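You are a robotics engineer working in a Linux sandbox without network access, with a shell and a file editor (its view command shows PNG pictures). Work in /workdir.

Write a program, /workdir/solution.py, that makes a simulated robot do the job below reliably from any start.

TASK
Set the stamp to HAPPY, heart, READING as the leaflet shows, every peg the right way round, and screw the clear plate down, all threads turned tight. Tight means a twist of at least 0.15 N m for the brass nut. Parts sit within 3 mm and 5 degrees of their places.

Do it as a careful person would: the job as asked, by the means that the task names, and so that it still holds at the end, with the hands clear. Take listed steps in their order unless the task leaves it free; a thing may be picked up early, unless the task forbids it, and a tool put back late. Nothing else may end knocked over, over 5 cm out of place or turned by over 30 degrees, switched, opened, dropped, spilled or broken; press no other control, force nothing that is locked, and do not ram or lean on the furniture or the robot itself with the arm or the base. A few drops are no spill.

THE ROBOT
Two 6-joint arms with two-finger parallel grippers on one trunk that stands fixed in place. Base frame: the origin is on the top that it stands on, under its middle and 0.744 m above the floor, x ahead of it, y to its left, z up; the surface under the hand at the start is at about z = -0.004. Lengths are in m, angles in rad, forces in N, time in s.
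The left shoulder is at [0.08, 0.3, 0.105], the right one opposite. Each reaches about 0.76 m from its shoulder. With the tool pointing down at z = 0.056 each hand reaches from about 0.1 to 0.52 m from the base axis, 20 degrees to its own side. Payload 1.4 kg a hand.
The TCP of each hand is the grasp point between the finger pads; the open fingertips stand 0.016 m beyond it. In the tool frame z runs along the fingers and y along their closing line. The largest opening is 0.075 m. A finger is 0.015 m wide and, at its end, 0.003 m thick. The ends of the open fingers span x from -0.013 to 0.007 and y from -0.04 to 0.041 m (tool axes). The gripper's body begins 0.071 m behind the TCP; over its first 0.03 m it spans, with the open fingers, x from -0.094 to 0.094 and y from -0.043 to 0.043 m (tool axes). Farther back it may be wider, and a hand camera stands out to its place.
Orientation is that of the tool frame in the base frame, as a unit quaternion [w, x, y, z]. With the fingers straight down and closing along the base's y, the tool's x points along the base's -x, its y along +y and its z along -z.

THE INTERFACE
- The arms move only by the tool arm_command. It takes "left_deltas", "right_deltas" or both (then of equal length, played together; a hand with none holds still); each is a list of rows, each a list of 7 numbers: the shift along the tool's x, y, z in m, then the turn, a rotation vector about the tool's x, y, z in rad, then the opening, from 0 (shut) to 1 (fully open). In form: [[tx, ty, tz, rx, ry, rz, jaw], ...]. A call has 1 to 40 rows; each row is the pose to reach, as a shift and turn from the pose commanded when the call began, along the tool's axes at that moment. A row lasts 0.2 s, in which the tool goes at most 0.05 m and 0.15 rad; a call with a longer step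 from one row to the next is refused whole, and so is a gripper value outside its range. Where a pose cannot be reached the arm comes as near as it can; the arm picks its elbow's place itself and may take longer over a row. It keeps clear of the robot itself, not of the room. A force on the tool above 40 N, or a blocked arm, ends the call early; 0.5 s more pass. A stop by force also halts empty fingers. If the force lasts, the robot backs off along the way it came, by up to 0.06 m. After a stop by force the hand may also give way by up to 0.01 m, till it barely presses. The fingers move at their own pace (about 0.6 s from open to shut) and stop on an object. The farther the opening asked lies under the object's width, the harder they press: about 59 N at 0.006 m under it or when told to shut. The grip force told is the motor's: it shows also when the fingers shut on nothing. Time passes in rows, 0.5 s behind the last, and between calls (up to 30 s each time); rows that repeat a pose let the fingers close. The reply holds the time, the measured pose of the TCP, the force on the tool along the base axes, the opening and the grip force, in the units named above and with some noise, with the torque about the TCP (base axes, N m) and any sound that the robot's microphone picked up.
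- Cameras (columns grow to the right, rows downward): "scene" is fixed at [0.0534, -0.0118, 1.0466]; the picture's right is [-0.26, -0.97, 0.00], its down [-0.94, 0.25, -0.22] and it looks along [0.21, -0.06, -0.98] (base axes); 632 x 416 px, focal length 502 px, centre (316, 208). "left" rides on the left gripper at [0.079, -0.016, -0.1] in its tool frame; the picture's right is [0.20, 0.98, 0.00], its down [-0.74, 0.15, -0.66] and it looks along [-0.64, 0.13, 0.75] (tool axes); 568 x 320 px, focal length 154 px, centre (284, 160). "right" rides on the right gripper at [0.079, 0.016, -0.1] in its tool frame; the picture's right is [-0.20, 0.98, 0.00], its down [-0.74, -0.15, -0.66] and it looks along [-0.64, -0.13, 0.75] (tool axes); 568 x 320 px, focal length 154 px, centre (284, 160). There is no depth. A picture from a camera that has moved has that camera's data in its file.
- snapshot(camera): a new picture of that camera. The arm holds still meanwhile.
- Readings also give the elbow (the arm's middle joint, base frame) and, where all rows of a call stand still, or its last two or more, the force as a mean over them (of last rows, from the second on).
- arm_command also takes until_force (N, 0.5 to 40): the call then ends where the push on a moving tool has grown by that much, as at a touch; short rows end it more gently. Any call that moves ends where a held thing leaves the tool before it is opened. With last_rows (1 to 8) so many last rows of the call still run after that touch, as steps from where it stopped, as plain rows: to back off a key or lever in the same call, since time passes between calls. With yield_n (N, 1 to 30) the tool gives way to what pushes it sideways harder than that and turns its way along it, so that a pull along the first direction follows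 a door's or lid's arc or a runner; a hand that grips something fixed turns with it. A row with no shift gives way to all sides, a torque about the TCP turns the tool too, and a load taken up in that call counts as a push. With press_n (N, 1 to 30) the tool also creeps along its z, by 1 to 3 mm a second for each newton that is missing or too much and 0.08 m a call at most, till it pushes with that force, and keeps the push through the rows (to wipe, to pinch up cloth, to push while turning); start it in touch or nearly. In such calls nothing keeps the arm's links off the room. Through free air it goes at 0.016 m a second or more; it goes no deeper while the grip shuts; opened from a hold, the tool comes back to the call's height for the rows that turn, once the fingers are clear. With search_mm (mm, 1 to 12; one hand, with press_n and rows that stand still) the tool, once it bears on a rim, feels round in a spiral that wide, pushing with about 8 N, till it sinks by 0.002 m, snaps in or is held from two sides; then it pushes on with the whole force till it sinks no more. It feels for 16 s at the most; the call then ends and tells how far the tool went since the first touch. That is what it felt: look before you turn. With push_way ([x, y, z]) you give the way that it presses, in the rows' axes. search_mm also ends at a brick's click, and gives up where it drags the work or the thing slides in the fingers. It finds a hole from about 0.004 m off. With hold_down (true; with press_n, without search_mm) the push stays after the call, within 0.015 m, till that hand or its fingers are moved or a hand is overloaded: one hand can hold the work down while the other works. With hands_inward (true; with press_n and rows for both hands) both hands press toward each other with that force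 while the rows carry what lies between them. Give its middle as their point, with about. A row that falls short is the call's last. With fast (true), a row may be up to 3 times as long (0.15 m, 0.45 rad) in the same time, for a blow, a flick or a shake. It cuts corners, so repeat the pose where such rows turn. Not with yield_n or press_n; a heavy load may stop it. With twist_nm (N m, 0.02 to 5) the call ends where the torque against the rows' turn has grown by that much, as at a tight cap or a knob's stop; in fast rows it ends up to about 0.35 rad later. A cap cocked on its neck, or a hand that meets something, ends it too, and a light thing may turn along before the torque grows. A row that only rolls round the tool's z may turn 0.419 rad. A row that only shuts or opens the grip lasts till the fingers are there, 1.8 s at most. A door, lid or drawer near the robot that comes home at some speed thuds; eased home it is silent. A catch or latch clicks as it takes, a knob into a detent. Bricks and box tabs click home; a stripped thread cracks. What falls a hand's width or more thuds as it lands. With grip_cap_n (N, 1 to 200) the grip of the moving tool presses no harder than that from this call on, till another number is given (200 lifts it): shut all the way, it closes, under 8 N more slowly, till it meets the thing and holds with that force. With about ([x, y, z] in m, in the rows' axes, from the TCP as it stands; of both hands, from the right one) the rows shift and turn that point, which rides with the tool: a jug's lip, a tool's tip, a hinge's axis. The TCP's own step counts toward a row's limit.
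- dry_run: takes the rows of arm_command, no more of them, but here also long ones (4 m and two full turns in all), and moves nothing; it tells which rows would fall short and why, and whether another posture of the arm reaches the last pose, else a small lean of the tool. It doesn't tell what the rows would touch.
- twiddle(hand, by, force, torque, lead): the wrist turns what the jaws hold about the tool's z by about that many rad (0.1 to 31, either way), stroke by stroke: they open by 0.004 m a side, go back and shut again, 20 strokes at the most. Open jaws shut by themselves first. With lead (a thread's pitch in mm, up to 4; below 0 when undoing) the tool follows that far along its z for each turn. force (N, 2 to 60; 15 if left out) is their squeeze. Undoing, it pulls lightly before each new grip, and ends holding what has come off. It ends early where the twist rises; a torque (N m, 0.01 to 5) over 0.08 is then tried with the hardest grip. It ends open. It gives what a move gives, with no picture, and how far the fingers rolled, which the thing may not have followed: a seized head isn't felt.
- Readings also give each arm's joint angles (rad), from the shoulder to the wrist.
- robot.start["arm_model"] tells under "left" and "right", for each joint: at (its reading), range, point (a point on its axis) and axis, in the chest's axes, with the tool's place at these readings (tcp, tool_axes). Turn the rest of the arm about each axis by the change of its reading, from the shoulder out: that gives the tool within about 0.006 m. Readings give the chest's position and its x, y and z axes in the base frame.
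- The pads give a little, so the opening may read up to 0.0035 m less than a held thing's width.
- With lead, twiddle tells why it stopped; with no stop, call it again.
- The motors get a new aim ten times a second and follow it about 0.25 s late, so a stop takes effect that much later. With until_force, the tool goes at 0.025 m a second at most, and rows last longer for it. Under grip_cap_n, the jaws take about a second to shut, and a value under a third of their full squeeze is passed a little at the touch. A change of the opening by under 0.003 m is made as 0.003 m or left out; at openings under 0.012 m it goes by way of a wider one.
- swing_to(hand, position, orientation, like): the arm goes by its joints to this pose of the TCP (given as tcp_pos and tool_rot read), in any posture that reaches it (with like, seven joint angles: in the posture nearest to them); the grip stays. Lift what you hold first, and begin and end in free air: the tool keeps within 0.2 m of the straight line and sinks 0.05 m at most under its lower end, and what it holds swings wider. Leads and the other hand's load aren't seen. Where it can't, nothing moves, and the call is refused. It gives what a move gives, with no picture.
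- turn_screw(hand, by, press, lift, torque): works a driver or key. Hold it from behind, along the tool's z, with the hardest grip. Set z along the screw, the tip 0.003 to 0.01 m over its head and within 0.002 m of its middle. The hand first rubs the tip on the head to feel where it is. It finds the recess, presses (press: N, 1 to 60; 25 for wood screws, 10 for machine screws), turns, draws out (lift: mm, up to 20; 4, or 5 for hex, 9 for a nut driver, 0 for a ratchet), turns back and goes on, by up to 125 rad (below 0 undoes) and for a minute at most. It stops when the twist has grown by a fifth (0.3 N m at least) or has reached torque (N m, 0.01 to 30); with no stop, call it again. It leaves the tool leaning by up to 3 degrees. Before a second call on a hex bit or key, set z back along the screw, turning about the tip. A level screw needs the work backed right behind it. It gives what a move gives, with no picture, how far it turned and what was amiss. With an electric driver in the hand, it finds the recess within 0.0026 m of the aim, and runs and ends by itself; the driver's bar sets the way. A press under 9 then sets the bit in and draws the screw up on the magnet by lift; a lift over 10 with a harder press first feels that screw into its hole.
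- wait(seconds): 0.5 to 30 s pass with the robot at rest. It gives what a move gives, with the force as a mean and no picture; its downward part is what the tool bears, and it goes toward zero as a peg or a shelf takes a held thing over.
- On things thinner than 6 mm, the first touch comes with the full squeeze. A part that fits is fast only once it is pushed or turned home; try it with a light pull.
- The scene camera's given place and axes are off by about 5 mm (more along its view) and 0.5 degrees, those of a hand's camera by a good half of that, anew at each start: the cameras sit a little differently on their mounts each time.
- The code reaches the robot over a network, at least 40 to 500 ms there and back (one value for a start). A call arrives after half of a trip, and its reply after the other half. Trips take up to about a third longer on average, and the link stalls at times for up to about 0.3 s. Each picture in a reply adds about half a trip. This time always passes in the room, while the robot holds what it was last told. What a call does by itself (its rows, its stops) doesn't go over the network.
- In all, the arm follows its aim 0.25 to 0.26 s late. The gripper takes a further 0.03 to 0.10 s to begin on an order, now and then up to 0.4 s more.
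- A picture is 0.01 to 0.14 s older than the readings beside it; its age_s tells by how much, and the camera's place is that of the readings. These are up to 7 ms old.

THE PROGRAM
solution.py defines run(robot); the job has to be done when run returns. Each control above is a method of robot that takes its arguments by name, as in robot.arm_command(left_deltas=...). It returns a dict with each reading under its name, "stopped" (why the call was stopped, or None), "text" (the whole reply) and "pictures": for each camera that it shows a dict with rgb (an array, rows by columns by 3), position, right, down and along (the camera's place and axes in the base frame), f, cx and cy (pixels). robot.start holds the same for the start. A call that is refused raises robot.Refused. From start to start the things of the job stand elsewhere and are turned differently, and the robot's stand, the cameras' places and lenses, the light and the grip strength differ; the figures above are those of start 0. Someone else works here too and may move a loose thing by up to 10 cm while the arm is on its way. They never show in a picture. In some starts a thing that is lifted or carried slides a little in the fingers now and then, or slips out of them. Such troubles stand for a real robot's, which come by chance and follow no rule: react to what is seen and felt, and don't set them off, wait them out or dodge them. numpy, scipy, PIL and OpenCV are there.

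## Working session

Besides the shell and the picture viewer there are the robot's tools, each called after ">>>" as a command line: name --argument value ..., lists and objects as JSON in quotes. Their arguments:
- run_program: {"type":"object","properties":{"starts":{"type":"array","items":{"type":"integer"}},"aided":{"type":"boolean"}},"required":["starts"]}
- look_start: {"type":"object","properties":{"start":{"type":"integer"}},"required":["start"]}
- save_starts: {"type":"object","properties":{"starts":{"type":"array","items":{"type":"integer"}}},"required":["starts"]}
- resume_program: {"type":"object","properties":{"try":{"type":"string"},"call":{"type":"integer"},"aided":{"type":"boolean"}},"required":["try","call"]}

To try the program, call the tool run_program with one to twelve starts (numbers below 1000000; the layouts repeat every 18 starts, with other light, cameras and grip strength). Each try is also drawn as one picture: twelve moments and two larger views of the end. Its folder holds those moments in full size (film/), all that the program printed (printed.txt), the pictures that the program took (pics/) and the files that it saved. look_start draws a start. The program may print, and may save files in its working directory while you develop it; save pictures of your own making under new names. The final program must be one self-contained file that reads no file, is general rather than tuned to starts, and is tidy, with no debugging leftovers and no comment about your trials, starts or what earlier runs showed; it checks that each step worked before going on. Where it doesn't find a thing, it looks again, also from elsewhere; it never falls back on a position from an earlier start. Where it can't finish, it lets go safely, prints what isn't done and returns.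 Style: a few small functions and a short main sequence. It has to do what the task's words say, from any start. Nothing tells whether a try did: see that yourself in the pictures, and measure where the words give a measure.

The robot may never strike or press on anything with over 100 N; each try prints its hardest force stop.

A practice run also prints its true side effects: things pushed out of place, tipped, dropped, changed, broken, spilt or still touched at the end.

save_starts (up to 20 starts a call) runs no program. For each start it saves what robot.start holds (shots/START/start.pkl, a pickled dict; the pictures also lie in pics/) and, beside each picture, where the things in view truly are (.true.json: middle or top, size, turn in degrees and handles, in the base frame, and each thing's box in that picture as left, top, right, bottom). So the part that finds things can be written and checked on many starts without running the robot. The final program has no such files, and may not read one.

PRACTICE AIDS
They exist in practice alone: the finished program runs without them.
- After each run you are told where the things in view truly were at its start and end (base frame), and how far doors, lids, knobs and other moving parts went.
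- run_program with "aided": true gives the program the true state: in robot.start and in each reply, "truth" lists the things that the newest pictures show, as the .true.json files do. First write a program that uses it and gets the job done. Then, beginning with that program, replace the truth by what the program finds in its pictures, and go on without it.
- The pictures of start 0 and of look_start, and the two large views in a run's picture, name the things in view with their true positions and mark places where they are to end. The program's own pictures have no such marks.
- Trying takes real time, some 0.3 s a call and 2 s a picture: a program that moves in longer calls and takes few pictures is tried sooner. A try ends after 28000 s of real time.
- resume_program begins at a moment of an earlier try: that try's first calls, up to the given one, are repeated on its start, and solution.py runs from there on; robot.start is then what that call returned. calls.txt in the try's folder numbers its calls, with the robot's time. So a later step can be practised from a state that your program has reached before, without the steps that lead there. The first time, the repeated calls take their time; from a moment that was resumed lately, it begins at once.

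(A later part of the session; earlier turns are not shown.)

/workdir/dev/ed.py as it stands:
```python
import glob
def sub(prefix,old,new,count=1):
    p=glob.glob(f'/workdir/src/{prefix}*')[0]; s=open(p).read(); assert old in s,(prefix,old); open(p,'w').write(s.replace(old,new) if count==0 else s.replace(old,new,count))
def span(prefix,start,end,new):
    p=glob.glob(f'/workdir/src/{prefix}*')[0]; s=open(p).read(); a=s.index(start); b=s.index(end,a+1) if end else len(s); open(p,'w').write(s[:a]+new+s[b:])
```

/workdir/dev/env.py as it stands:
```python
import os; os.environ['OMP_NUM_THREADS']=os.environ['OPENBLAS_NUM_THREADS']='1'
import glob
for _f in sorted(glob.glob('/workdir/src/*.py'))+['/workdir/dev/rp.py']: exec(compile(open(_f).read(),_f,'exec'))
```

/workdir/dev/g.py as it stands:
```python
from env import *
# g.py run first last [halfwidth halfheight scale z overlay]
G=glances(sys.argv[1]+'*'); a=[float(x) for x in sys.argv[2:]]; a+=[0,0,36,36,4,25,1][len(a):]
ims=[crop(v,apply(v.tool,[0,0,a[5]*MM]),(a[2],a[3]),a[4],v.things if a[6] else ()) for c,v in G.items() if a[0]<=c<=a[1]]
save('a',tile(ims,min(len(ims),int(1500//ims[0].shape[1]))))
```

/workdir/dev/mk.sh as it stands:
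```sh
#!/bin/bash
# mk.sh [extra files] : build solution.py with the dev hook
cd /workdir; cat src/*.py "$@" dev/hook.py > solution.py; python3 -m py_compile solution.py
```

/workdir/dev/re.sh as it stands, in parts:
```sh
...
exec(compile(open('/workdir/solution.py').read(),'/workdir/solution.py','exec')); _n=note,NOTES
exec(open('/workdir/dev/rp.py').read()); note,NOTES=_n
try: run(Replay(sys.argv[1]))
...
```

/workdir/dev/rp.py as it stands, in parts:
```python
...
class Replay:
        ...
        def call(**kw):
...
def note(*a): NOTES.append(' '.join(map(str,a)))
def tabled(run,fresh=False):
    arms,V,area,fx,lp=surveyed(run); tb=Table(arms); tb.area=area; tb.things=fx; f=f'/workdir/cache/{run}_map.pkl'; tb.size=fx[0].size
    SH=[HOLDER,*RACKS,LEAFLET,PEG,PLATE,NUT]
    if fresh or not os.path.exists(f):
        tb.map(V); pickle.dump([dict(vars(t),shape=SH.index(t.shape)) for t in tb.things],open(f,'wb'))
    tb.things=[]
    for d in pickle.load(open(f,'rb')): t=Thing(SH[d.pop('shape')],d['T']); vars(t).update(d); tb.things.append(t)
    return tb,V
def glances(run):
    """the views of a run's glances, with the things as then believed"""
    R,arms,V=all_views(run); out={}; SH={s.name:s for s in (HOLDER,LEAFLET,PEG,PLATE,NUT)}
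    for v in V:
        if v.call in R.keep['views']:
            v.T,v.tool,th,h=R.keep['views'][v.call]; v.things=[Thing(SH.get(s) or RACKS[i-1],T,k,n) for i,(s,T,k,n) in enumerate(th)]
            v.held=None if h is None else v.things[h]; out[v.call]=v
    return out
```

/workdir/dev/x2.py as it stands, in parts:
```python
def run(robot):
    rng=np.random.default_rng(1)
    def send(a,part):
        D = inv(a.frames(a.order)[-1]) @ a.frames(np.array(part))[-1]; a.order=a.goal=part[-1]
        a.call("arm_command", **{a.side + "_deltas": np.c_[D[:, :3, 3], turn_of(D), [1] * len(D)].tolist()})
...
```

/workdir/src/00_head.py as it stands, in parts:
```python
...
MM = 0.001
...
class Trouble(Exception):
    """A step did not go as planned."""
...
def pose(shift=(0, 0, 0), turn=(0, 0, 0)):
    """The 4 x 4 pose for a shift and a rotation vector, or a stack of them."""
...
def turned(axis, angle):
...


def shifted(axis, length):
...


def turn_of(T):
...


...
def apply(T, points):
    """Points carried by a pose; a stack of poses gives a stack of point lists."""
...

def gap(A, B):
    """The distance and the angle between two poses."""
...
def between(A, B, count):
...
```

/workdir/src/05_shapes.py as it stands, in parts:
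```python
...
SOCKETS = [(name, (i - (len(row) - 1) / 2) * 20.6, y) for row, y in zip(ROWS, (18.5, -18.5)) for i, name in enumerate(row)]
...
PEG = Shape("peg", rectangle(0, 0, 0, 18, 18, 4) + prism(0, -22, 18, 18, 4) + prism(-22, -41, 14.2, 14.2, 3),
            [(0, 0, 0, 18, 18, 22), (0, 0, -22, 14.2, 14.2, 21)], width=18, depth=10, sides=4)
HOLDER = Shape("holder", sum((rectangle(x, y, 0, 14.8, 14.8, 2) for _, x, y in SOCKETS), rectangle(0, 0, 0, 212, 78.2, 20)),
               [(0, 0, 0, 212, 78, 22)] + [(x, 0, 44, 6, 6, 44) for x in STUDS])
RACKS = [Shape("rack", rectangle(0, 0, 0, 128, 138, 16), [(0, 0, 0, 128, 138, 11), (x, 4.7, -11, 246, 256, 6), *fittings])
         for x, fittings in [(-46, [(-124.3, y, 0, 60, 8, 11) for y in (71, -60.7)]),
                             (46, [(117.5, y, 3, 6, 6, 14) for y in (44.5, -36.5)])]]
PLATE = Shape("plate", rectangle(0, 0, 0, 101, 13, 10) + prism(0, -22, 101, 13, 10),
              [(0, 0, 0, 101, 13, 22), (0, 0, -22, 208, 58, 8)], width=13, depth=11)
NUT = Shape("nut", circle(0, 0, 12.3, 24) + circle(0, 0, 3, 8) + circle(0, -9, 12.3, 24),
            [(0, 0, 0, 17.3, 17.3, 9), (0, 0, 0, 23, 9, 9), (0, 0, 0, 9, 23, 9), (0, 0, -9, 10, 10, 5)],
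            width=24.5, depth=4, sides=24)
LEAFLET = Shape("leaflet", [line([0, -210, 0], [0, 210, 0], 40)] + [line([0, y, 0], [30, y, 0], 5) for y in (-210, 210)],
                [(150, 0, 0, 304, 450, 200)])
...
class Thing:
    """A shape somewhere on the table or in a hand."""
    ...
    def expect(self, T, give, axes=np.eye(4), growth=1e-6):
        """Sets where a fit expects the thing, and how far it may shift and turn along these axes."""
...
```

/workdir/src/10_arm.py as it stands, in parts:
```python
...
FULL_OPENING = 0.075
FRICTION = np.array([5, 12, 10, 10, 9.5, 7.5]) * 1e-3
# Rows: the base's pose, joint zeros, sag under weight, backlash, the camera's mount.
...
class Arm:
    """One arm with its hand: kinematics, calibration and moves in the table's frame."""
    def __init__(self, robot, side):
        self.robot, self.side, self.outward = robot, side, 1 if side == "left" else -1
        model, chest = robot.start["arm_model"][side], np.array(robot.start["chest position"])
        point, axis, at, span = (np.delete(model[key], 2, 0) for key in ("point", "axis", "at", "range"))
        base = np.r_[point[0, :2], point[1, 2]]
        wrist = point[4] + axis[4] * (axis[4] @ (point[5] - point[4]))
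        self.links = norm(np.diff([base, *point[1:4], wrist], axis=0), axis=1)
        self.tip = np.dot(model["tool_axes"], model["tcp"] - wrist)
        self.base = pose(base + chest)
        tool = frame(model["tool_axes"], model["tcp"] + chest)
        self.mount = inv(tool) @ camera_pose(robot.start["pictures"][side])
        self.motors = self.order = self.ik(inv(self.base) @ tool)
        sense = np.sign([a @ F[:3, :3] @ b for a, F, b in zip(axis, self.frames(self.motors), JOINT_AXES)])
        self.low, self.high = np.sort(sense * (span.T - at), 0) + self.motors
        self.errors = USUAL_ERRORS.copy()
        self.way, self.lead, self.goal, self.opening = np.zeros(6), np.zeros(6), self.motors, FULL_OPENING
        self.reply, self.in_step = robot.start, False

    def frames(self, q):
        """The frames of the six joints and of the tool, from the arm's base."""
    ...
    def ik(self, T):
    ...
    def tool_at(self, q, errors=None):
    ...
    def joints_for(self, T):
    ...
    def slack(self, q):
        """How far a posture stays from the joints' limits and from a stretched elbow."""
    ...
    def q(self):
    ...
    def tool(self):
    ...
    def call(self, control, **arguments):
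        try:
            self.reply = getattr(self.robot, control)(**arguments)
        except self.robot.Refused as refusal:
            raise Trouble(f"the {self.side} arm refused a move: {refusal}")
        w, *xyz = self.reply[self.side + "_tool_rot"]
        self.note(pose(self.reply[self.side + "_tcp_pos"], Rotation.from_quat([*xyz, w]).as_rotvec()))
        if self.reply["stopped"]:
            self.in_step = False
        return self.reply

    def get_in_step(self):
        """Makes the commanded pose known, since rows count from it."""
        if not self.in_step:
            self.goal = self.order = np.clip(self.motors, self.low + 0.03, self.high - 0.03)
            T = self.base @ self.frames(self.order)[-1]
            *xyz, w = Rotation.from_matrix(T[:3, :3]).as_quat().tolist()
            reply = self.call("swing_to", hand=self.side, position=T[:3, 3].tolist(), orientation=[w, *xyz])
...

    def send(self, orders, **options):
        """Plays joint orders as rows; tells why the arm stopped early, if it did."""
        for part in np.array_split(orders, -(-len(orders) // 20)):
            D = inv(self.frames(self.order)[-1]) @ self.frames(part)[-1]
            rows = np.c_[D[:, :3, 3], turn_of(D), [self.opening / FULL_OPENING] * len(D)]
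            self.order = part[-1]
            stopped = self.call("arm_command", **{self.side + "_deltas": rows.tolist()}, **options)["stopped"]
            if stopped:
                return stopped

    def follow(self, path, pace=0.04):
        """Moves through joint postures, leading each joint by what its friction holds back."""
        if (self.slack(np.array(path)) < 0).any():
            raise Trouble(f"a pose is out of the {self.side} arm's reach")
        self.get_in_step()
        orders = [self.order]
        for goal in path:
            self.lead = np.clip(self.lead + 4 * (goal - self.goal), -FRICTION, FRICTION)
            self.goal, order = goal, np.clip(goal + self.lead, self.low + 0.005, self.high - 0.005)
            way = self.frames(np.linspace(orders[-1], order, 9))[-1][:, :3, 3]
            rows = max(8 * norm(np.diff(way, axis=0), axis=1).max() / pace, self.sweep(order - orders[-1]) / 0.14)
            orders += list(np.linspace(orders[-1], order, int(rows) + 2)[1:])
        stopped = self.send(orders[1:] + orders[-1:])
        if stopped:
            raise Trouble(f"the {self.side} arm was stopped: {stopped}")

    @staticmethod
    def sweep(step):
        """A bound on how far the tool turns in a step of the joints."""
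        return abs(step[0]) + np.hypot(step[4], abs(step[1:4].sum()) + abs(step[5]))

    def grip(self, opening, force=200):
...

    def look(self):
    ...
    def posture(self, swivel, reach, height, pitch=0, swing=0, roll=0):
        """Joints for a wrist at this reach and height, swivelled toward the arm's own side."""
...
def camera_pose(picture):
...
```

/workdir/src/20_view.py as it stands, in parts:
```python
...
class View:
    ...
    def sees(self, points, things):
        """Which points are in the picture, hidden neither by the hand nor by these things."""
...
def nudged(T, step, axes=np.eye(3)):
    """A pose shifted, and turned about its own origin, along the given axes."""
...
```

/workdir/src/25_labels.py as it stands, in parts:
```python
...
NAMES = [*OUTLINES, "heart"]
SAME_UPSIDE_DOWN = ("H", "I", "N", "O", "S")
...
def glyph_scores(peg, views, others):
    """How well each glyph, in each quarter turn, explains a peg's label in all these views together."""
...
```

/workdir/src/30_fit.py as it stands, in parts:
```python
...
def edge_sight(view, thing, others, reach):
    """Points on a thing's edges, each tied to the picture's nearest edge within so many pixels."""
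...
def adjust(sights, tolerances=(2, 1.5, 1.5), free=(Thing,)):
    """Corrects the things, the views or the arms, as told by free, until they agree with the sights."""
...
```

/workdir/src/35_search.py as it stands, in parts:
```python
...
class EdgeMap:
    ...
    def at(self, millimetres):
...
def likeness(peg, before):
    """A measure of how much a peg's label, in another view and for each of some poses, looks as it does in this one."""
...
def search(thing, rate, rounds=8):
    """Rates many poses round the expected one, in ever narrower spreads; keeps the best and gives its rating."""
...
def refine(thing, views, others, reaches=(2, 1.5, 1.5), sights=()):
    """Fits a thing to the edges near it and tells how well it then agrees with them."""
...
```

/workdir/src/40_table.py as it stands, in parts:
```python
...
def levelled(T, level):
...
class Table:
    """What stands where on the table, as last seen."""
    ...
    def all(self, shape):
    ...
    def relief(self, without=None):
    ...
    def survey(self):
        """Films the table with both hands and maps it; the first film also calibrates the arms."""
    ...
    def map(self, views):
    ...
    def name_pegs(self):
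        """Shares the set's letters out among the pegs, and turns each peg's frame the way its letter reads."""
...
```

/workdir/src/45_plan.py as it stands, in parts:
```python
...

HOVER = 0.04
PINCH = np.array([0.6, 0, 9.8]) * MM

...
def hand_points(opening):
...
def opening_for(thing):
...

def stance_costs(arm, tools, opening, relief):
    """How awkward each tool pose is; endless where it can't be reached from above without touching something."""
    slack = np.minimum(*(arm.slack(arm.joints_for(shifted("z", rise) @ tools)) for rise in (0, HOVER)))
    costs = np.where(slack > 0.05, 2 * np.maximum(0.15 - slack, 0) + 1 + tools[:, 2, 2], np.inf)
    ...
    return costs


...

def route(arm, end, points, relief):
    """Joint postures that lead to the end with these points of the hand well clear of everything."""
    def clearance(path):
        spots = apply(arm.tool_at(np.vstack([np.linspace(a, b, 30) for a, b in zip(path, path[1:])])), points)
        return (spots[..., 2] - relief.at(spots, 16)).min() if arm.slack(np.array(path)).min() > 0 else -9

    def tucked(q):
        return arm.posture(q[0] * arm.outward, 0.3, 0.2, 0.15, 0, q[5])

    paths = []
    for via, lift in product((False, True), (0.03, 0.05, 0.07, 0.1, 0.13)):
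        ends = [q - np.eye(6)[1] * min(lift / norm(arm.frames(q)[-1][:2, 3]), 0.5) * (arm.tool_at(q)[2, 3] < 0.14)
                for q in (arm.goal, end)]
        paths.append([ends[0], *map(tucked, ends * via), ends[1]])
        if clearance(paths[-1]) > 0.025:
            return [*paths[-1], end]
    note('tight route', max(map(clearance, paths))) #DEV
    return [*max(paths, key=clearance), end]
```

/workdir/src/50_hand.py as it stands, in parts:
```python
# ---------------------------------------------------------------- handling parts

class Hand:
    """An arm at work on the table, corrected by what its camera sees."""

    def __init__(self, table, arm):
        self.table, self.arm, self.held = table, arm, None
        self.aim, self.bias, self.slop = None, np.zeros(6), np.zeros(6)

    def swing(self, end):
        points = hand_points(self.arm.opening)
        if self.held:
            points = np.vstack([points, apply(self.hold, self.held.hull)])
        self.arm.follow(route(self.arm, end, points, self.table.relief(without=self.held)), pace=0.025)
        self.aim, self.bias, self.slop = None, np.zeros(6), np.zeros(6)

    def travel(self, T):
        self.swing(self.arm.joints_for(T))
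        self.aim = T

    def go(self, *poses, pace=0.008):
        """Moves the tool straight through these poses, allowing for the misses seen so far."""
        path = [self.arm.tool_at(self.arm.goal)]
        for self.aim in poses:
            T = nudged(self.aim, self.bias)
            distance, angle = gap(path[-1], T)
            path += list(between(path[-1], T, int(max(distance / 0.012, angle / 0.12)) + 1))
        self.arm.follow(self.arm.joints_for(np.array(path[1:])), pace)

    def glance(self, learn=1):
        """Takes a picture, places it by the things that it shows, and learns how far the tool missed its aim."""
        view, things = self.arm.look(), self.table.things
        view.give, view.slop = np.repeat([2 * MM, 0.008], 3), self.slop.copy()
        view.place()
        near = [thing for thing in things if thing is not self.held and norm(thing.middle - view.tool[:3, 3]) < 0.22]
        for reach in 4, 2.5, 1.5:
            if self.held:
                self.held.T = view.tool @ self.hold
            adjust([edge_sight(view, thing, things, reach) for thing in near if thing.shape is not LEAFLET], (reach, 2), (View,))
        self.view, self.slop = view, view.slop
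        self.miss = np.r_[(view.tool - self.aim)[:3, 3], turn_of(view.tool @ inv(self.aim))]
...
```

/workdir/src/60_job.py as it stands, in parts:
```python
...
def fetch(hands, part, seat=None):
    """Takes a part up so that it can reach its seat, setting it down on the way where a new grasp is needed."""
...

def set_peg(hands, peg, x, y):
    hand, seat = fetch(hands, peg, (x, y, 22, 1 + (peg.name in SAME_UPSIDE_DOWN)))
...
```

```bash
cd /workdir/dev && cat > /tmp/e.py <<'EOF'
import sys; sys.path.insert(0,'/workdir/dev')
from ed import *
sub('10','''FRICTION = np.array([5, 12, 10, 10, 9.5, 7.5]) * 1e-3''','''TREMOR = np.array([5, 12, -10, 10, 9.5, 7.5]) * 1e-3''')
sub('10','''        self.way, self.lead, self.goal, self.opening = np.zeros(6), np.zeros(6), self.motors, FULL_OPENING
''','''        self.way, self.opening = np.zeros(6), FULL_OPENING
''')
sub('10','self.goal = self.order = np.clip','self.order = np.clip')
span('10','    def send(','    @staticmethod','''    def send(self, orders, **options):
        """Plays joint orders as rows; tells why the arm stopped early, if it did."""
        while len(orders):
            D = inv(self.frames(self.order)[-1]) @ self.frames(np.array(orders[:40]))[-1]
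            rows = np.c_[D[:, :3, 3], turn_of(D), [self.opening / FULL_OPENING] * len(D)]
            rows = rows[np.maximum.accumulate(norm(rows[:, 3:6], axis=1)) < 2.8]
            self.order, orders = orders[len(rows) - 1], orders[len(rows):]
            stopped = self.call("arm_command", **{self.side + "_deltas": rows.tolist()}, **options)["stopped"]
            if stopped:
                return stopped

    def follow(self, path, pace=0.04, exact=False):
        """Moves through joint postures. An exact move trembles a little, which frees the joints of their friction."""
        if (self.slack(np.array(path)) < 0).any():
            raise Trouble(f"a pose is out of the {self.side} arm's reach")
        self.get_in_step()
        orders = [self.order]
        for goal in path:
            way = self.frames(np.linspace(orders[-1], goal, 9))[-1][:, :3, 3]
            rows = max(8 * norm(np.diff(way, axis=0), axis=1).max() / pace, self.sweep(goal - orders[-1]) / (0.06 if exact else 0.14))
            orders += list(np.linspace(orders[-1], goal, int(rows) + 2)[1:])
        strength = np.r_[[1.5] * (len(orders) - 1), np.linspace(1.8, 0.7, 11), 0] if exact else np.zeros(len(orders))
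        tremor = np.outer(strength * (-1) ** np.arange(len(strength)), TREMOR)
        orders = (orders[1:] + orders[-1:] * 12)[:len(tremor)] + tremor
        stopped = self.send(np.clip(orders, self.low + 0.005, self.high - 0.005))
        if stopped:
            raise Trouble(f"the {self.side} arm was stopped: {stopped}")

''')
sub('10','''        if self.reply["stopped"]:
''','''        if "short" in self.reply["text"]: note("SHORT", self.reply["text"][:200], self.reply["text"][-300:]) #DEV
        if self.reply["stopped"]:
''')
sub('45','HOVER = 0.04\n','')
sub('45','''def stance_costs(''','''def above(tool):
    """The pose from which the tool comes down to this one."""
    return shifted("z", np.clip(0.11 - tool[..., 2, 3], 0.02, 0.047)) @ tool


def stance_costs(''')
sub('45','''(arm.slack(arm.joints_for(shifted("z", rise) @ tools)) for rise in (0, HOVER))''','''(arm.slack(arm.joints_for(T)) for T in (tools, above(tools)))''')
span('45','def route(',None,'''def route(arm, end, points, relief):
    """Joint postures that lead to the end with these points of the hand well clear of everything."""
    def cost(path):
        postures = np.vstack([np.linspace(a, b, 30) for a, b in zip(path, path[1:])])
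        spots = apply(arm.tool_at(postures), points)
        lack = np.clip(relief.at(spots, 16) + 0.025 - spots[..., 2], 0, 0.05).max(1)
        return lack.sum() + 0.02 * len(path) - 0.01 * (path[0][1] + path[-1][1]) * -1 + 99 * (arm.slack(postures).min() < 0.01)

    def lifted(q, lift):
        return q - np.eye(6)[1] * min(lift / norm(arm.frames(q)[-1][:2, 3]), 0.5) * (arm.tool_at(q)[2, 3] < 0.14)

    def tucked(q):
        return arm.posture(q[0] * arm.outward, 0.3, 0.2, 0.15, 0, q[5])

    paths = [[lifted(arm.order, lift), *map(tucked, via), lifted(end, lift)]
             for via in ([], [arm.order, end]) for lift in (0.03, 0.05, 0.07, 0.1, 0.13)]
    return [*min(paths, key=cost), end]


'''.replace(' - 0.01 * (path[0][1] + path[-1][1]) * -1',' - 0.01 * (path[0][1] + path[-1][1])'))
open('/workdir/src/50_hand.py','w').write('''# ---------------------------------------------------------------- handling parts

class Hand:
    """An arm at work on the table, corrected by what its camera sees."""

    def __init__(self, table, arm):
        self.table, self.arm, self.held = table, arm, None
        self.aim, self.bias, self.slop = None, np.zeros(6), np.zeros(6)

    def swing(self, end):
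        points = hand_points(self.arm.opening)
        if self.held:
            points = np.vstack([points, apply(self.hold, self.held.hull)])
        self.arm.get_in_step()
        self.arm.follow(route(self.arm, end, points, self.table.relief(without=self.held)), pace=0.025)
        self.aim, self.bias, self.slop = None, np.zeros(6), np.zeros(6)

    def travel(self, T):
        """Brings the tool over a pose and takes a first look there."""
        self.swing(self.arm.joints_for(above(T)))
        self.go(above(T))
        self.glance(learn=1)

    def go(self, *poses, pace=0.007):
        """Moves the tool straight through these poses, allowing for the misses seen so far."""
        path = [self.arm.tool_at(self.arm.order)]
        for self.aim in poses:
            T = nudged(self.aim, self.bias)
            distance, angle = gap(path[-1], T)
            path += list(between(path[-1], T, int(max(distance / 0.012, angle / 0.12)) + 1))
        self.arm.follow(self.arm.joints_for(np.array(path[1:])), pace, exact=True)

    def glance(self, learn=0.5):
        """Takes a picture, places it by the things that it shows, and learns how far the tool missed its aim."""
        view, things = self.arm.look(), self.table.things
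        view.give, view.slop = np.repeat([2 * MM, 0.008], 3), self.slop.copy()
        view.place()
        near = [thing for thing in things if thing is not self.held and norm(thing.middle - view.tool[:3, 3]) < 0.22]
        for reach in 4, 2.5, 1.5:
            if self.held:
                self.held.T = view.tool @ self.hold
            adjust([edge_sight(view, thing, things, reach) for thing in near if thing.shape is not LEAFLET], (reach, 2), (View,))
        miss = np.r_[(view.tool - self.aim)[:3, 3], turn_of(view.tool @ inv(self.aim))]
        self.view, self.slop, self.blocked = view, view.slop, miss[2] > 3 * MM
        if learn == 1 or not self.blocked:
            self.bias = np.clip(self.bias - learn * miss, -np.repeat([0.012, 0.06], 3), np.repeat([0.012, 0.06], 3))
        note('miss', (miss * 1000).round(1), 'slop', (self.slop * 1000).round(1)) #DEV
        if self.held:
            self.see_held()
        KEEP.setdefault('views', {})[len(TAP.log)] = (view.T, view.tool, [(t.shape.name, t.T, t.size, t.name) for t in things], things.index(self.held) if self.held else None) #DEV

    def see_held(self):
        """Finds how the part sits in the fingers, where it may have slid."""
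        part, view = self.held, self.view
        if self.arm.width < 0.6 * part.size * part.shape.width:
            self.held = None
            raise Trouble(f"the {part.name} slipped out of the fingers")
        others, fits = [thing for thing in self.table.things if thing is not part], []
        for lead, give in (0.03, [0.6, 0.6, 0.1, 3, 5, 4]), (0, [1.5, 0.6, 5, 5, 100, 5]):
            trial = Thing(part.shape, view.tool @ self.hold, part.size)
            trial.expect(trial.T, np.array(give) / 1000, view.tool)
            rate = partial(self.likeness, view) if self.likeness else partial(agreement, trial, [view], others)
            fits.append((lead + search(trial, rate), trial.T))
        score, part.T = max(fits, key=lambda fit: fit[0])
        D = inv(view.tool) @ part.T; note('  held', [round(float(f[0]), 2) for f in fits], ((D - self.hold)[:3, 3] * 1000).round(1), (turn_of(D @ inv(self.hold)) * 1000).round(), self.arm.width) #DEV
        self.hold = inv(view.tool) @ part.T
        if self.likeness and score < 0.5:
            raise Trouble(f"the {part.name} slid too far in the fingers")

    def see(self, thing):
        """Follows a thing on the table in the last picture; it may have been moved."""
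        for spread in 0.5, 4:
            trial = Thing(thing.shape, thing.T, thing.size)
            trial.expect(thing.T, [spread * MM, spread * MM, 0.1 * MM, 0.001, 0.001, spread * 0.025])
            others = [other for other in self.table.things if other is not thing]
            if spread > 1:
                search(trial, partial(agreement, trial, [self.view], others))
            score = refine(trial, [self.view], others, (2, 1.5))
            note('  see', thing.name, round(score, 2), ((trial.T - thing.T)[:3, 3] * 1000).round(1)) #DEV
            if score > 0.3:
                thing.T = trial.T
                return
        raise Trouble(f"the {thing.name} is no longer where it was")

    def read(self, peg):
        """Reads a standing peg's label in the last picture; tells whether its name and heading are as thought."""
        name, T = peg.name, peg.T
        scores = glyph_scores(peg, [self.view], self.table.things)
        note('  read', name, scores[NAMES.index(name)].round(1), NAMES[scores.max(1).argmax()], scores.max().round(1)) #DEV
        if scores.max() < 1:
            raise Trouble(f"the {name} does not stand as it should")
        peg.scores = (peg.scores + scores) / 2
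        self.table.name_pegs()
        return peg.name == name and gap(peg.T, T)[1] < 0.5

    def pick(self, part, grasp):
        self.arm.opening = opening_for(part)
        self.travel(part.T @ grasp)
        for rises in [0.024, 0], [0.024], [0], [0.008, 0], None:
            self.see(part)
            off = inv(self.view.tool) @ part.T @ grasp
            if not rises or norm(off[:3, 3]) < 2 * MM:
                break
            self.go(*shifted("z", rises) @ part.T @ grasp)
            self.glance()
        label_shows = part.shape is PEG and apply(inv(part.T), self.view.T[:3, 3])[2] > 0.04
        self.likeness = label_shows and likeness(part, self.view)
        self.arm.grip(0, 40)
        note('grip', self.arm.width, part.size * part.shape.width, self.arm.reply[self.arm.side + '_grasp_force']) #DEV
        if abs(self.arm.width + 1.5 * MM - part.size * part.shape.width) > 3 * MM:
            raise Trouble(f"the fingers did not close on the {part.name}")
        self.held, self.hold = part, pose(off[:3, 3] * [1, 0, 1], turn_of(off) * [0, 1, 0]) @ inv(grasp)
        self.go(above(self.aim))

    def carry(self, T, *rises, pace=0.005):
        """Moves the held part through these heights over a pose."""
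        self.go(*shifted("z", rises) @ T @ inv(self.hold), pace=pace)

    def release(self):
        part, self.held = self.held, None
        self.arm.grip(opening_for(part))
        self.go(above(self.aim))
        self.glance()
        self.see(part)

    def put(self, place):
        part = self.held
        self.travel(place @ inv(self.hold))
        for rise in 8 * MM, -MM, -3 * MM:
            self.carry(place, rise)
            self.glance(learn=0.5 * (rise > 0))
            if part.T[2, 3] < place[2, 3] + MM:
                break
        part.T = levelled(part.T @ inv(place) @ pose(place[:3, 3]), place[2, 3]) @ pose(-place[:3, 3]) @ place
        self.release()

    def insert(self, seat, rim):
        """Lowers the held part past a rim that lies so high over its seat, trying anew while it lands on that rim."""
        part, holder = self.held, self.table.holder
        seat = inv(holder.T) @ seat
        self.travel(holder.T @ seat @ inv(self.hold))
        for attempt in range(14):
            beside = pose(0.5 * MM * np.sqrt(max(attempt - 1, 0)) * turned("z", 2.4 * attempt)[:3, 0])
            self.see(holder)
            clear = (part.T - holder.T @ seat)[2, 3] + 4 * MM * (attempt > 0)
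            self.carry(holder.T @ seat @ beside, clear, rim + 3 * MM)
            self.glance()
            if not self.blocked:
                self.carry(holder.T @ seat @ beside, rim + 2 * MM, rim - 6 * MM, pace=0.001)
                self.glance(learn=0)
            off = inv(holder.T @ seat) @ part.T; note('PECK', part.name, attempt, (apply(off, [0, 0, -0.043 * part.size]) * 1000).round(1)[:2], round((off[2, 3] - rim) * 1000, 1), np.degrees(turn_of(off)).round(1), self.arm.reply[self.arm.side + '_force']) #DEV
            if (part.T - holder.T @ seat)[2, 3] < rim - 3.5 * MM:
                self.see(holder)
                self.carry(holder.T @ seat, 3 * MM, pace=0.003)
                part.T = holder.T @ seat
                return self.release()
        raise Trouble(f"the {part.name} did not go in")


''')
span('60','def set_peg(',None,'''def stand_up(hands, peg):
    hand, place = fetch(hands, peg)
    hand.put(place)
    hand.read(peg)


def set_peg(hands, peg, x, y):
    hand, seat = fetch(hands, peg, (x, y, 22, 1 + (peg.name in SAME_UPSIDE_DOWN)))
    hand.insert(seat, 21 * MM * peg.size)
    if not hand.read(peg):
        raise Trouble("a peg was misread")


def set_plate(hands, plate):
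    hand, seat = fetch(hands, plate, (0, 0, 52, 2))
    hand.insert(seat, 22 * MM * plate.size)


''')
open('/workdir/dev/x1.py','w').write('''SH=[HOLDER,*RACKS,LEAFLET,PEG,PLATE,NUT]
def mark(table,name):
    KEEP.setdefault('marks',{})[name]=(len(TAP.log),_pickle.dumps(([{k:v for k,v in vars(a).items() if k not in('robot','reply','lookouts')} for a in table.arms],table.area,[dict(vars(t),shape=SH.index(t.shape)) for t in table.things]))); note('MARK',name)
def start(robot):
    table=Table([Arm(robot,s) for s in ("left","right")]); hands=[Hand(table,a) for a in table.arms]
    for a in table.arms: a.follow([a.parked])
    table.survey(); mark(table,'survey')
    return table,hands
def restore(robot,blob):
    A,area,T=_pickle.loads(blob); arms=[]
    for d in A: a=Arm.__new__(Arm); vars(a).update(d,robot=robot,reply=robot.start); arms.append(a); a.call('wait',seconds=0.5)
    table=Table(arms); table.area=area
    for d in T: t=Thing(SH[d.pop('shape')],d['T']); vars(t).update(d); table.things.append(t)
    table.size=table.holder.size; hands=[Hand(table,a) for a in arms]
    for h in hands: h.aim=None if norm(h.arm.order-h.arm.parked)<0.05 else h.arm.tool
    return table,hands
def run(robot):
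    table,hands=start(robot)
    for p in table.all(PEG):
        if not p.upright: stand_up(hands,p)
    P=table.all(PEG)
    for n,x,y in SOCKETS:
        p=next(p for p in P if p.name==n); P.remove(p); set_peg(hands,p,x,y)
    mark(table,'pegs')
    set_plate(hands,table.all(PLATE)[0])
    mark(table,'plate')
''')
EOF
python3 /tmp/e.py; cd /workdir; grep -n "HOVER\|\.goal\|FRICTION" src/*.py; dev/mk.sh dev/x1.py
```

```text
(no output)
```

>>> run_program --starts '[12,1]'

```text
start 12: the program ran to its end; ended at 488 s after 232 calls; force stops 0; side effects: peg p2 is still touched; picture: runs/016_start12/film.png
truly, at the start (base frame, m): stamp holder middle [0.292, 0.098, 0.026], turned -6.0 degrees; letter a peg middle [0.46, 0.318, 0.021], turned -110.0 degrees; letter a peg middle [0.448, 0.283, 0.021], turned -110.0 degrees; letter d peg middle [0.422, 0.332, 0.021], turned -110.0 degrees; letter e peg middle [0.409, 0.297, 0.021], turned -110.0 degrees; letter g peg middle [0.396, 0.262, 0.021], turned -110.0 degrees; letter h peg middle [0.325, 0.367, 0.021], turned 2.0 degrees; letter i peg middle [0.313, 0.29, 0.021], turned -130.0 degrees; letter n peg middle [0.396, -0.104, 0.021], turned -161.0 degrees; letter p peg middle [0.315, -0.23, 0.021], turned -116.0 degrees; letter p peg middle [0.297, -0.112, 0.021], turned -101.0 degrees; letter r peg middle [0.29, -0.149, 0.021], turned -101.0 degrees; letter y peg middle [0.25, -0.141, 0.021], turned -101.0 degrees; heart peg middle [0.182, -0.141, 0.021], turned -151.0 degrees; press plate middle [0.464, 0.46, 0.013], turned 161.0 degrees; brass nut middle [0.331, -0.338, 0.002], turned 4.0 degrees
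truly, at the end (base frame, m): stamp holder middle [0.292, 0.097, 0.026], turned -6.0 degrees; letter a peg middle [0.266, 0.116, 0.017], turned -6.0 degrees; letter a peg middle [0.448, 0.283, 0.021], turned -110.0 degrees; letter d peg middle [0.421, 0.332, 0.021], turned -110.0 degrees; letter e peg middle [0.409, 0.297, 0.021], turned -110.0 degrees; letter g peg middle [0.396, 0.262, 0.021], turned -110.0 degrees; letter h peg middle [0.247, 0.118, 0.017], turned 174.0 degrees; letter i peg middle [0.312, 0.29, 0.021], turned -130.0 degrees; letter n peg middle [0.396, -0.103, 0.021], turned -161.0 degrees; letter p peg middle [0.29, 0.112, 0.036], turned -5.0 degrees; letter r peg middle [0.29, -0.149, 0.021], turned -101.0 degrees; heart peg middle [0.182, -0.141, 0.021], turned -151.0 degrees; press plate middle [0.464, 0.46, 0.013], turned 161.0 degrees; tea towel middle [0.199, -0.518, 0.013], its own corners [[0.076, -0.532, -0.003], [0.173, -0.505, -0.003], [0.261, -0.596, -0.003], [0.197, -0.411, -0.004]], 24% lying open; letter k peg middle [0.357, 0.276, 0.021], turned -110.0 degrees; letter b peg middle [0.435, 0.248, 0.021], turned -110.0 degrees
Traceback (most recent call last):
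  File "solution.py", line 1472, in run
    try: _run(TAP)
         ~~~~^^^^^
  File "solution.py", line 1442, in run
    p=next(p for p in P if p.name==n); P.remove(p); set_peg(hands,p,x,y)
                                                    ~~~~~~~^^^^^^^^^^^^^
  File "solution.py", line 1410, in set_peg
    hand.insert(seat, 21 * MM * peg.size)
    ~~~~~~~~~~~^^^^^^^^^^^^^^^^^^^^^^^^^^
  File "solution.py", line 1377, in insert
    raise Trouble(f"the {part.name} did not go in")
<run_path>.Trouble: the P did not go in

start 1: the program ran to its end; ended at 485 s after 228 calls; force stops 0; side effects: none; picture: runs/016_start1/film.png
truly, at the start (base frame, m): stamp holder middle [0.286, 0.042, 0.025], turned 180.0 degrees; letter a peg middle [0.347, 0.283, 0.02], turned -89.0 degrees; letter a peg middle [0.348, 0.244, 0.02], turned -89.0 degrees; letter d peg middle [0.304, 0.282, 0.02], turned -89.0 degrees; letter e peg middle [0.336, 0.145, 0.002], turned 113.0 degrees; letter g peg middle [0.306, 0.204, 0.02], turned -89.0 degrees; letter h peg middle [0.261, 0.281, 0.02], turned -89.0 degrees; letter i peg middle [0.181, 0.207, 0.014], turned -88.0 degrees; letter n peg middle [0.385, -0.131, 0.014], turned -76.0 degrees; letter p peg middle [0.381, -0.298, 0.02], turned -77.0 degrees; letter p peg middle [0.318, -0.178, 0.02], turned -88.0 degrees; letter r peg middle [0.319, -0.217, 0.02], turned -88.0 degrees; letter y peg middle [0.24, -0.255, 0.02], turned -125.0 degrees; heart peg middle [0.224, -0.212, 0.02], turned 25.0 degrees; press plate middle [0.418, 0.31, 0.014], turned -95.0 degrees; brass nut middle [0.238, -0.352, 0.006], turned -119.0 degrees
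truly, at the end (base frame, m): stamp holder middle [0.285, 0.042, 0.025], turned 179.0 degrees; letter a peg middle [0.347, 0.283, 0.02], turned -89.0 degrees; letter a peg middle [0.315, 0.024, 0.016], turned -179.0 degrees; letter d peg middle [0.304, 0.282, 0.02], turned -89.0 degrees; letter e peg middle [0.126, -0.141, 0.014], turned 27.0 degrees; letter g peg middle [0.306, 0.204, 0.02], turned -89.0 degrees; letter h peg middle [0.334, 0.024, 0.016], turned 180.0 degrees; letter i peg middle [0.181, 0.207, 0.014], turned -88.0 degrees; letter n peg middle [0.385, -0.131, 0.014], turned -76.0 degrees; letter p peg middle [0.38, -0.296, 0.02], turned -78.0 degrees; letter p peg middle [0.295, 0.024, 0.016], turned 179.0 degrees; letter r peg middle [0.319, -0.218, 0.02], turned -88.0 degrees; letter y peg middle [0.24, -0.255, 0.02], turned -125.0 degrees; heart peg middle [0.224, -0.212, 0.02], turned 25.0 degrees; press plate middle [0.417, 0.31, 0.014], turned -95.0 degrees; brass nut middle [0.238, -0.352, 0.006], turned -119.0 degrees
                   ~~~~~~~^^^^^^^^^^^^^
  File "solution.py", line 1409, in set_peg
    hand, seat = fetch(hands, peg, (x, y, 22, 1 + (peg.name in SAME_UPSIDE_DOWN)))
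                 ~~~~~^^^^^^^^^^^^^^^^^^^^^^^^^^^^^^^^^^^^^^^^^^^^^^^^^^^^^^^^^^^^
  File "solution.py", line 1395, in fetch
    hand.pick(part, grasp)
    ~~~~~~~~~^^^^^^^^^^^^^
  File "solution.py", line 1333, in pick
    self.go(above(self.aim))
    ~~~~~~~^^^^^^^^^^^^^^^^^
  File "solution.py", line 1251, in go
    self.arm.follow(self.arm.joints_for(np.array(path[1:])), pace, exact=True)
    ~~~~~~~~~~~~~~~^^^^^^^^^^^^^^^^^^^^^^^^^^^^^^^^^^^^^^^^^^^^^^^^^^^^^^^^^^^
  File "solution.py", line 366, in follow
    raise Trouble(f"the {self.side} arm was stopped: {stopped}")
<run_path>.Trouble: the right arm was stopped: stopped in row 9 (right hand): the held thing left the tool; the commanded pose is now the measured one
```

```bash
cd /workdir; for s in 12 1; do dev/n.sh 016_start$s/../016_start$s | head -0; done 2>/dev/null; cat > dev/n.sh <<'EOF'
#!/bin/bash
cat /workdir/runs/$1_*start${2:-*}/notes.txt | sed 's/  */ /g; s/\[ /[/g; s/ \]/]/g; s/\. / /g; s/\.\]/]/g; s/ [0-9]*s\]/]/; s/np.float64//g'
EOF
for s in 12 1; do dev/n.sh 016 $s | grep "PECK\|plan\|read\|SHORT\|MARK\|cpu" | cut -c1-200; done
```

```text
[121] MARK survey
[121] plan H left cost 0.01 tilt 0.0 True
[136] PECK H 0 [0.2 -0.2] -6.1 [-0.1 0.1 -0.3] [0.5, -0.4, -0.6]
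[140] read H [3.7 0.5 2.8 0.5] H 3.7
[140] plan A left cost 0.0 tilt 0.0 True
[154] PECK A 0 [0.8 -1.4] -0.3 [-0.5 -0.3 -0.1] [0.3, 0.4, 4.8]
[158] PECK A 1 [-0.3 0] -5.7 [0 0.1 -0] [-0.3, 0.2, -0.5]
[162] read A [3.6 0.1 1.7 0.1] A 3.6
[162] plan P left cost 0.58 tilt -15.0 True
[180] PECK P 0 [1.9 -0.8] -0.6 [-0.2 -0.7 -0] [-0.9, 1.2, 1.6]
[184] PECK P 1 [1.6 -1.4] -0.0 [-0.3 -0.5 -0.3] [0.7, 0.6, 2.2]
[188] PECK P 2 [1.1 -2.1] -0.0 [-0.5 -0.5 -0] [-1.0, -0.4, 2.9]
[192] PECK P 3 [2.4 -0.7] -0.5 [-0.4 -0.5 -0.1] [-1.1, 0.8, 3.1]
[196] PECK P 4 [1.5 -1.8] 0.0 [-0.6 -0.7 0] [-0.9, 0.8, 1.9]
[200] PECK P 5 [3.5 -1.4] -0.0 [-0.3 -0.9 0.1] [0.5, -0.1, 3.7]
[204] PECK P 6 [0.7 0.1] -0.7 [-0.4 -0.5 0] [-0.6, 0.2, 3.4]
[208] PECK P 7 [1 -2.9] 0.0 [-0.4 -0.5 -0.2] [0.1, 0.4, 3.1]
[212] PECK P 8 [2.9 0.8] -0.5 [-0.3 -0.6 -0.1] [-0.4, 1.0, 1.1]
[216] PECK P 9 [0.8 -0.6] -0.8 [-0.2 -0.7 -0.2] [-0.8, 0.2, 0.6]
[220] PECK P 10 [2.7 -2.5] -0.3 [-0.6 -0.7 0] [-0.8, 0.6, 1.1]
[224] PECK P 11 [2 0.4] -0.8 [-0.2 -0.6 -0] [1.7, -0.9, 3.7]
[228] PECK P 12 [0.4 -2.6] -0.0 [-0.4 -0.6 -0.1] [-0.3, -0.2, 3.6]
[232] PECK P 13 [4.1 -1.7] -0.1 [-0.6 -0.8 0.1] [-1.6, -0.4, 3.7]
[232] cpu 62
[120] MARK survey
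[120] plan E left cost 2.4 tilt -90.0 False
[137] plan E left cost 1.07 tilt 45.0 True
[161] read E [1.5 -0 3.4 -0] E 3.4
[161] plan H left cost 0.05 tilt 0.0 True
[175] PECK H 0 [0.1 0.1] -6.3 [0.1 0.1 -0.2] [-0.2, 0.2, 1.0]
[179] read H [2.5 0.4 3.5 0.4] H 3.5
[179] plan A left cost 0.3 tilt 0.0 True
[194] PECK A 0 [2.6 2.3] -1.2 [0.7 -4.2 -0.1] [0.0, 0.7, 3.4]
[198] PECK A 1 [1.3 -0.3] -4.7 [-0 -0.2 -0.5] [-2.4, 0.9, -0.4]
[202] read A [3.3 0.1 1.8 0.1] A 3.3
[202] plan P right cost 0.32 tilt 0.0 True
[217] PECK P 0 [-0.1 0.1] -5.3 [-0.1 0.2 -0.2] [-0.6, -1.0, -0.4]
[221] read P [2.7 0.3 0.6 0.2] P 2.7
[221] plan P right cost 0.2 tilt 0.0 True
[228] cpu 61
```

```bash
cd /workdir && dev/n.sh 016 12 | awk -F'[][]' '$2>=162 && $2<=190' | cut -c1-100; echo;  dev/n.sh 016 1 | awk -F'[][]' '$2>=120 && $2<=161 || $2>=188 && $2<=198' | sed 's/slop.*//' | cut -c1-100; dev/n.sh 016 1 | tail -8
```

```text
[162] miss [-1.4 1.1 -0.8 1.6 5.2 -3.3] slop [-0.5 2.6 0.1 -3.4 -3.2 -9.1]
[162] see A 0.63 [0.2 -0 0]
[162] read A [3.6 0.1 1.7 0.1] A 3.6
[162] plan P left cost 0.58 tilt -15.0 True
[165] miss [-0.2 0.7 0.6 4.1 2.7 1.2] slop [-0.4 -0.2 0.2 2.9 1.7 -0.5]
[165] see P 0.52 [0.1 -0.1 0]
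[167] miss [-1.3 0.5 -2 1.6 4.1 -3.6] slop [-1.2 -0.5 0.1 -0.4 1.7 -4.1]
[167] see P 0.62 [0.1 0.1 0]
[169] miss [-0.5 0 -2.1 1.2 1.3 3] slop [-0.8 -0.3 0.3 2.5 -1.2 -0]
[169] see P 0.55 [0.1 0.1 0]
[171] miss [-0.1 -0.7 1.3 -6.1 -1.8 -2] slop [-0.6 -0.5 0.4 -0.3 -0.7 -2.6]
[171] see P 0.62 [-0 0 0]
[172] grip 0.0157 0.016364597470254552 35.2
[176] miss [-0.4 1.5 -0.7 -2.3 -1.2 -8.3] slop [0.4 2.9 -0.6 -2 -2.3 -4.2]
[176] held [0.9, 0.92] [-0.2 -0.1 0.3] [-0 102 2] 0.0156
[176] see holder 0.76 [0.1 -0.1 -0]
[178] miss [-0.2 1 -0.3 2.7 3.8 2.6] slop [-0.3 1.9 -0.5 -2.7 -3.2 -7.9]
[178] held [0.97, 0.94] [-0 0.1 0] [-0 0 1] 0.0156
[180] miss [1.3 -0.8 5.4 -4.5 -11.3 -0.2] slop [-0.3 2.1 -0.4 -2.2 -3.6 -7.4]
[180] held [0.96, 0.94] [0 -0 0] [0 -0 0] 0.0156
[180] PECK P 0 [1.9 -0.8] -0.6 [-0.2 -0.7 -0] [-0.9, 1.2, 1.6]
[180] see holder 0.72 [-0.1 -0 -0]
[182] miss [-0.3 -0.1 -0.9 2.9 0.9 -1.7] slop [-0.3 1.6 -0.3 -3.8 -1.6 -8.3]
[182] held [0.96, 0.93] [0 -0 0] [-0 0 1] 0.0156
[184] miss [1.1 -1.3 5.9 -7.1 -9.2 -3.1] slop [-0.3 1.9 -0.2 -4.2 -2 -8.4]
[184] held [0.97, 0.94] [-0 -0 0] [-0 1 1] 0.0156
[184] PECK P 1 [1.6 -1.4] -0.0 [-0.3 -0.5 -0.3] [0.7, 0.6, 2.2]
[184] see holder 0.73 [-0 -0 0]
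[186] miss [0.1 -0.5 -0.8 1.5 -0.6 -0.4] slop [-0.5 1.6 -0.4 -2.8 -2 -8.5]
[186] held [0.96, 0.93] [-0 0 0] [-0 0 0] 0.0156
[188] miss [0.5 -1.3 5.9 -10.3 -7.6 -0.8] slop [-0.4 1.7 0.1 -4.7 -1.1 -9.5]
[188] held [0.96, 0.93] [-0 0 0] [0 0 0] 0.0156
[188] PECK P 2 [1.1 -2.1] -0.0 [-0.5 -0.5 -0] [-1.0, -0.4, 2.9]
[188] see holder 0.73 [-0 -0 -0]
[190] miss [-0.8 0 0 -0.8 1.7 -3.1] slop [0.1 2.2 -0.1 -4.6 -1 -6.8]
[190] held [0.97, 0.94] [0 0 -0] [-0 -0 -0] 0.0156

[120] rejected peg 0.53 [0.3235 -0.1989 0.0454]
[120] rejected plate 0.38 [0.3631 -0.2358 0.0608]
[120] rejected nut 0.59 [0.2516 -0.3618 0.0608]
[120] rejected peg 0.31 [0.1045 0.1976 0.0086]
[120] MARK survey
[120] plan E left cost 2.4 tilt -90.0 False
[123] miss [-0.5 0.9 -0.5 0.3 5.8 2.3] 
[123] see E 0.55 [-0 0.2 -0]
[125] miss [-0.3 -0.2 1.3 -1.4 -3.1 -1.3] 
[125] see E 0.53 [-0.3 0.5 -0]
[126] grip 0.0164 0.01715610008599686 37.8
[130] miss [-0.2 0.7 -0.1 1.9 6.1 3.4] 
[130] held [0.54, 0.53] [0.1 -0.6 -0] [-1 0 -0] 0.0164
[132] miss [0.6 0.5 1.6 -3.2 -5.2 1.6] 
[132] held [0.52, 0.52] [-1 0.7 3.2] [-4 52 -2] 0.0164
[134] miss [1 -0.4 1.5 -3 -4.3 0.1] 
[134] held [0.49, 0.47] [0.1 -0 -0] [-0 1 1] 0.0164
[137] miss [-0.1 -0.5 -2.1 4.7 0.3 -3.3] 
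[137] see E 0.56 [-0.7 -0.8 0]
[137] plan E left cost 1.07 tilt 45.0 True
[141] miss [-0.3 1.8 -1.8 4.7 1.4 -0.4] 
[141] see E 0.66 [-0.1 0 -0]
[143] miss [0.6 0 2.4 -1.7 -1.2 -2.3] 
[143] see E 0.41 [0.1 0.2 -0.1]
[145] miss [0.4 0.6 -1.7 6.6 -0.8 0.9] 
[145] see E 0.55 [0.1 0.2 -0]
[147] miss [0.8 -0.5 3.3 -10.1 -3.5 1.8] 
[147] see E 0.47 [0.3 0.1 0]
[149] miss [-0.3 -0.9 2.6 -7 -0 0] 
[149] see E 0.44 [0.1 -0 -0.1]
[150] grip 0.0162 0.01715610008599686 37.0
[154] miss [-0 0.6 0.8 -3.3 0.7 3.5] 
[154] held [1.01, 0.98] [-0.2 -0.5 -0] [0 -1 -0] 0.0162
[156] miss [-0 -0.3 -0 3.2 2 -3] 
[156] held [1.02, 0.99] [0 -0 -0] [0 0 -0] 0.0162
[158] miss [-0.7 0.9 0.9 2.6 7 -4.6] 
[158] held [1.02, 0.99] [-0 0 0] [-0 -0 -0] 0.0162
[161] miss [-0.9 1.2 -3.5 7.7 6.3 -5] 
[161] see E 0.44 [-0.4 -0.1 -0]
[161] read E [1.5 -0 3.4 -0] E 3.4
[161] plan H left cost 0.05 tilt 0.0 True
[190] miss [0.6 1.6 0.6 2.2 -3.2 3.9] 
[190] held [0.95, 0.92] [-0.2 -0.1 0] [-0 -0 1] 0.0164
[190] see holder 0.78 [-0.2 -0.1 -0]
[192] miss [-0.4 -0.1 0.5 1.5 -0.7 1.1] 
[192] held [0.92, 0.9] [0.1 -0 0] [-0 2 0] 0.0164
[194] miss [-0.3 -1.9 5.7 -12.3 -0.7 -1.7] 
[194] held [0.89, 0.89] [-0.7 0.1 0.8] [-1 74 0] 0.0164
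[194] PECK A 0 [2.6 2.3] -1.2 [0.7 -4.2 -0.1] [0.0, 0.7, 3.4]
[194] see holder 0.76 [-0.1 -0 0]
[196] miss [-0.4 -0.7 -2.8 3.3 6.4 -4] 
[196] held [0.95, 0.92] [-0 0 0] [0 -1 0] 0.0164
[198] miss [-1.2 0.3 1.3 0.3 3 -9.1] 
[198] held [0.94, 0.91] [-0 -0 0] [0 -0 -1] 0.0164
[198] PECK A 1 [1.3 -0.3] -4.7 [-0 -0.2 -0.5] [-2.4, 0.9, -0.4]
[198] see holder 0.75 [-0 -0 -0]
[221] read P [2.7 0.3 0.6 0.2] P 2.7
[221] plan P right cost 0.2 tilt 0.0 True
[224] miss [-0.3 1.7 0.4 4.3 -2 3.5] slop [-0.1 -0.1 0.4 2.9 -0.1 -0.7]
[224] see P 0.63 [0 -0.1 0]
[226] miss [-0.6 -1.2 -0.5 -6.4 2.5 -2.7] slop [-0.2 -0.8 0.2 -1.3 -1.5 -2.7]
[226] see P 0.64 [-0.1 -0.1 -0]
[227] grip 0.0164 0.017156100076407436 37.1
[228] cpu 61
```

```bash
cd /workdir && cat > dev/d1.py <<'EOF'
from env import *
# lag per joint left after exact moves
for d in sorted(glob.glob(f'/workdir/runs/{sys.argv[1]}*')):
    R=Replay(os.path.basename(d)); arms={s:Arm(R,s) for s in ('left','right')}; D={s:[] for s in arms}; last={}
    for i,(n,kw,r) in enumerate(R.log):
        side=kw.get('hand') or kw.get('camera') or ('left' if 'left_deltas' in kw else 'right'); a=arms[side]
        if n=='swing_to':
            w,*xyz=kw['orientation']; a.order=a.ik(inv(a.base)@pose(kw['position'],Rotation.from_quat([*xyz,w]).as_rotvec()))
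        elif n=='arm_command':
            rows=np.array(kw[side+'_deltas']); Q=np.vstack([a.order,a.ik(a.frames(a.order)[-1]@pose(rows[:,:3],rows[:,3:6]))]); a.order=Q[-1]
            last[side]=(Q[-1]-Q[0])*(len(Q)>13 and norm(Q[-1]-Q[-2])>1e-3 and norm(rows[-1,:3])>0.011)
        elif n=='snapshot' and side in last:
            m=a.ik(inv(a.base)@camera_pose(r['pictures'][side])@inv(a.mount)); D[side].append((a.order-m,last[side]))
    for s in D:
        E,L=np.transpose(D[s],(1,0,2)); F=[];S=[];G=[]
        for j in range(6):
            ok=abs(L[:,j])>0.008; A=np.c_[np.sign(L[ok,j]),np.ones(ok.sum())]; c=np.linalg.lstsq(A,E[ok,j],rcond=None)[0]; F.append(c[0]); G.append(c[1]); S.append(np.std(E[ok,j]-A@c) if ok.sum()>2 else np.std(E[abs(L[:,1])>0,j]))
        print(d[-8:],s[0],(abs(L[:,1])>0).sum(),(np.array(F)*1e3).round(1),(np.array(G)*1e3).round(1),(np.array(S)*1e3).round(1))
EOF
cd dev && python3 d1.py 016 2>&1 | grep -v Warn; python3 g.py 016_start12 169 180 30 36 8 25 1
```

```text
  ret = _var(a, axis=axis, dtype=dtype, out=out, ddof=ddof,
  arrmean = um.true_divide(arrmean, div, out=arrmean,
  ret = ret.dtype.type(ret / rcount)
6_start1 l 14 [ 0.   3.7 -0.8 -1.1  0.   0. ] [ 0.  -2.6  1.7 -3.8  0.   0. ] [1.1 2.2 3.1 2.9 1.6 2.5]
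6_start1 r 4 [ 0.   2.8 -0.1  0.9  0.  -0. ] [ 0.  -2.3 -2.6  1.5  0.  -0. ] [1.9 1.1 0.8 0.6 2.  2.9]
_start12 l 10 [ 0.6  0.4  1.6  1.   0.2 -0.2] [-0.6 -1.4 -3.7  0.1 -0.2  0.2] [1.3 2.1 2.7 2.4 1.5 1.2]
_start12 r 0 [0. 0. 0. 0. 0. 0.] [0. 0. 0. 0. 0. 0.] [nan nan nan nan nan nan]
```

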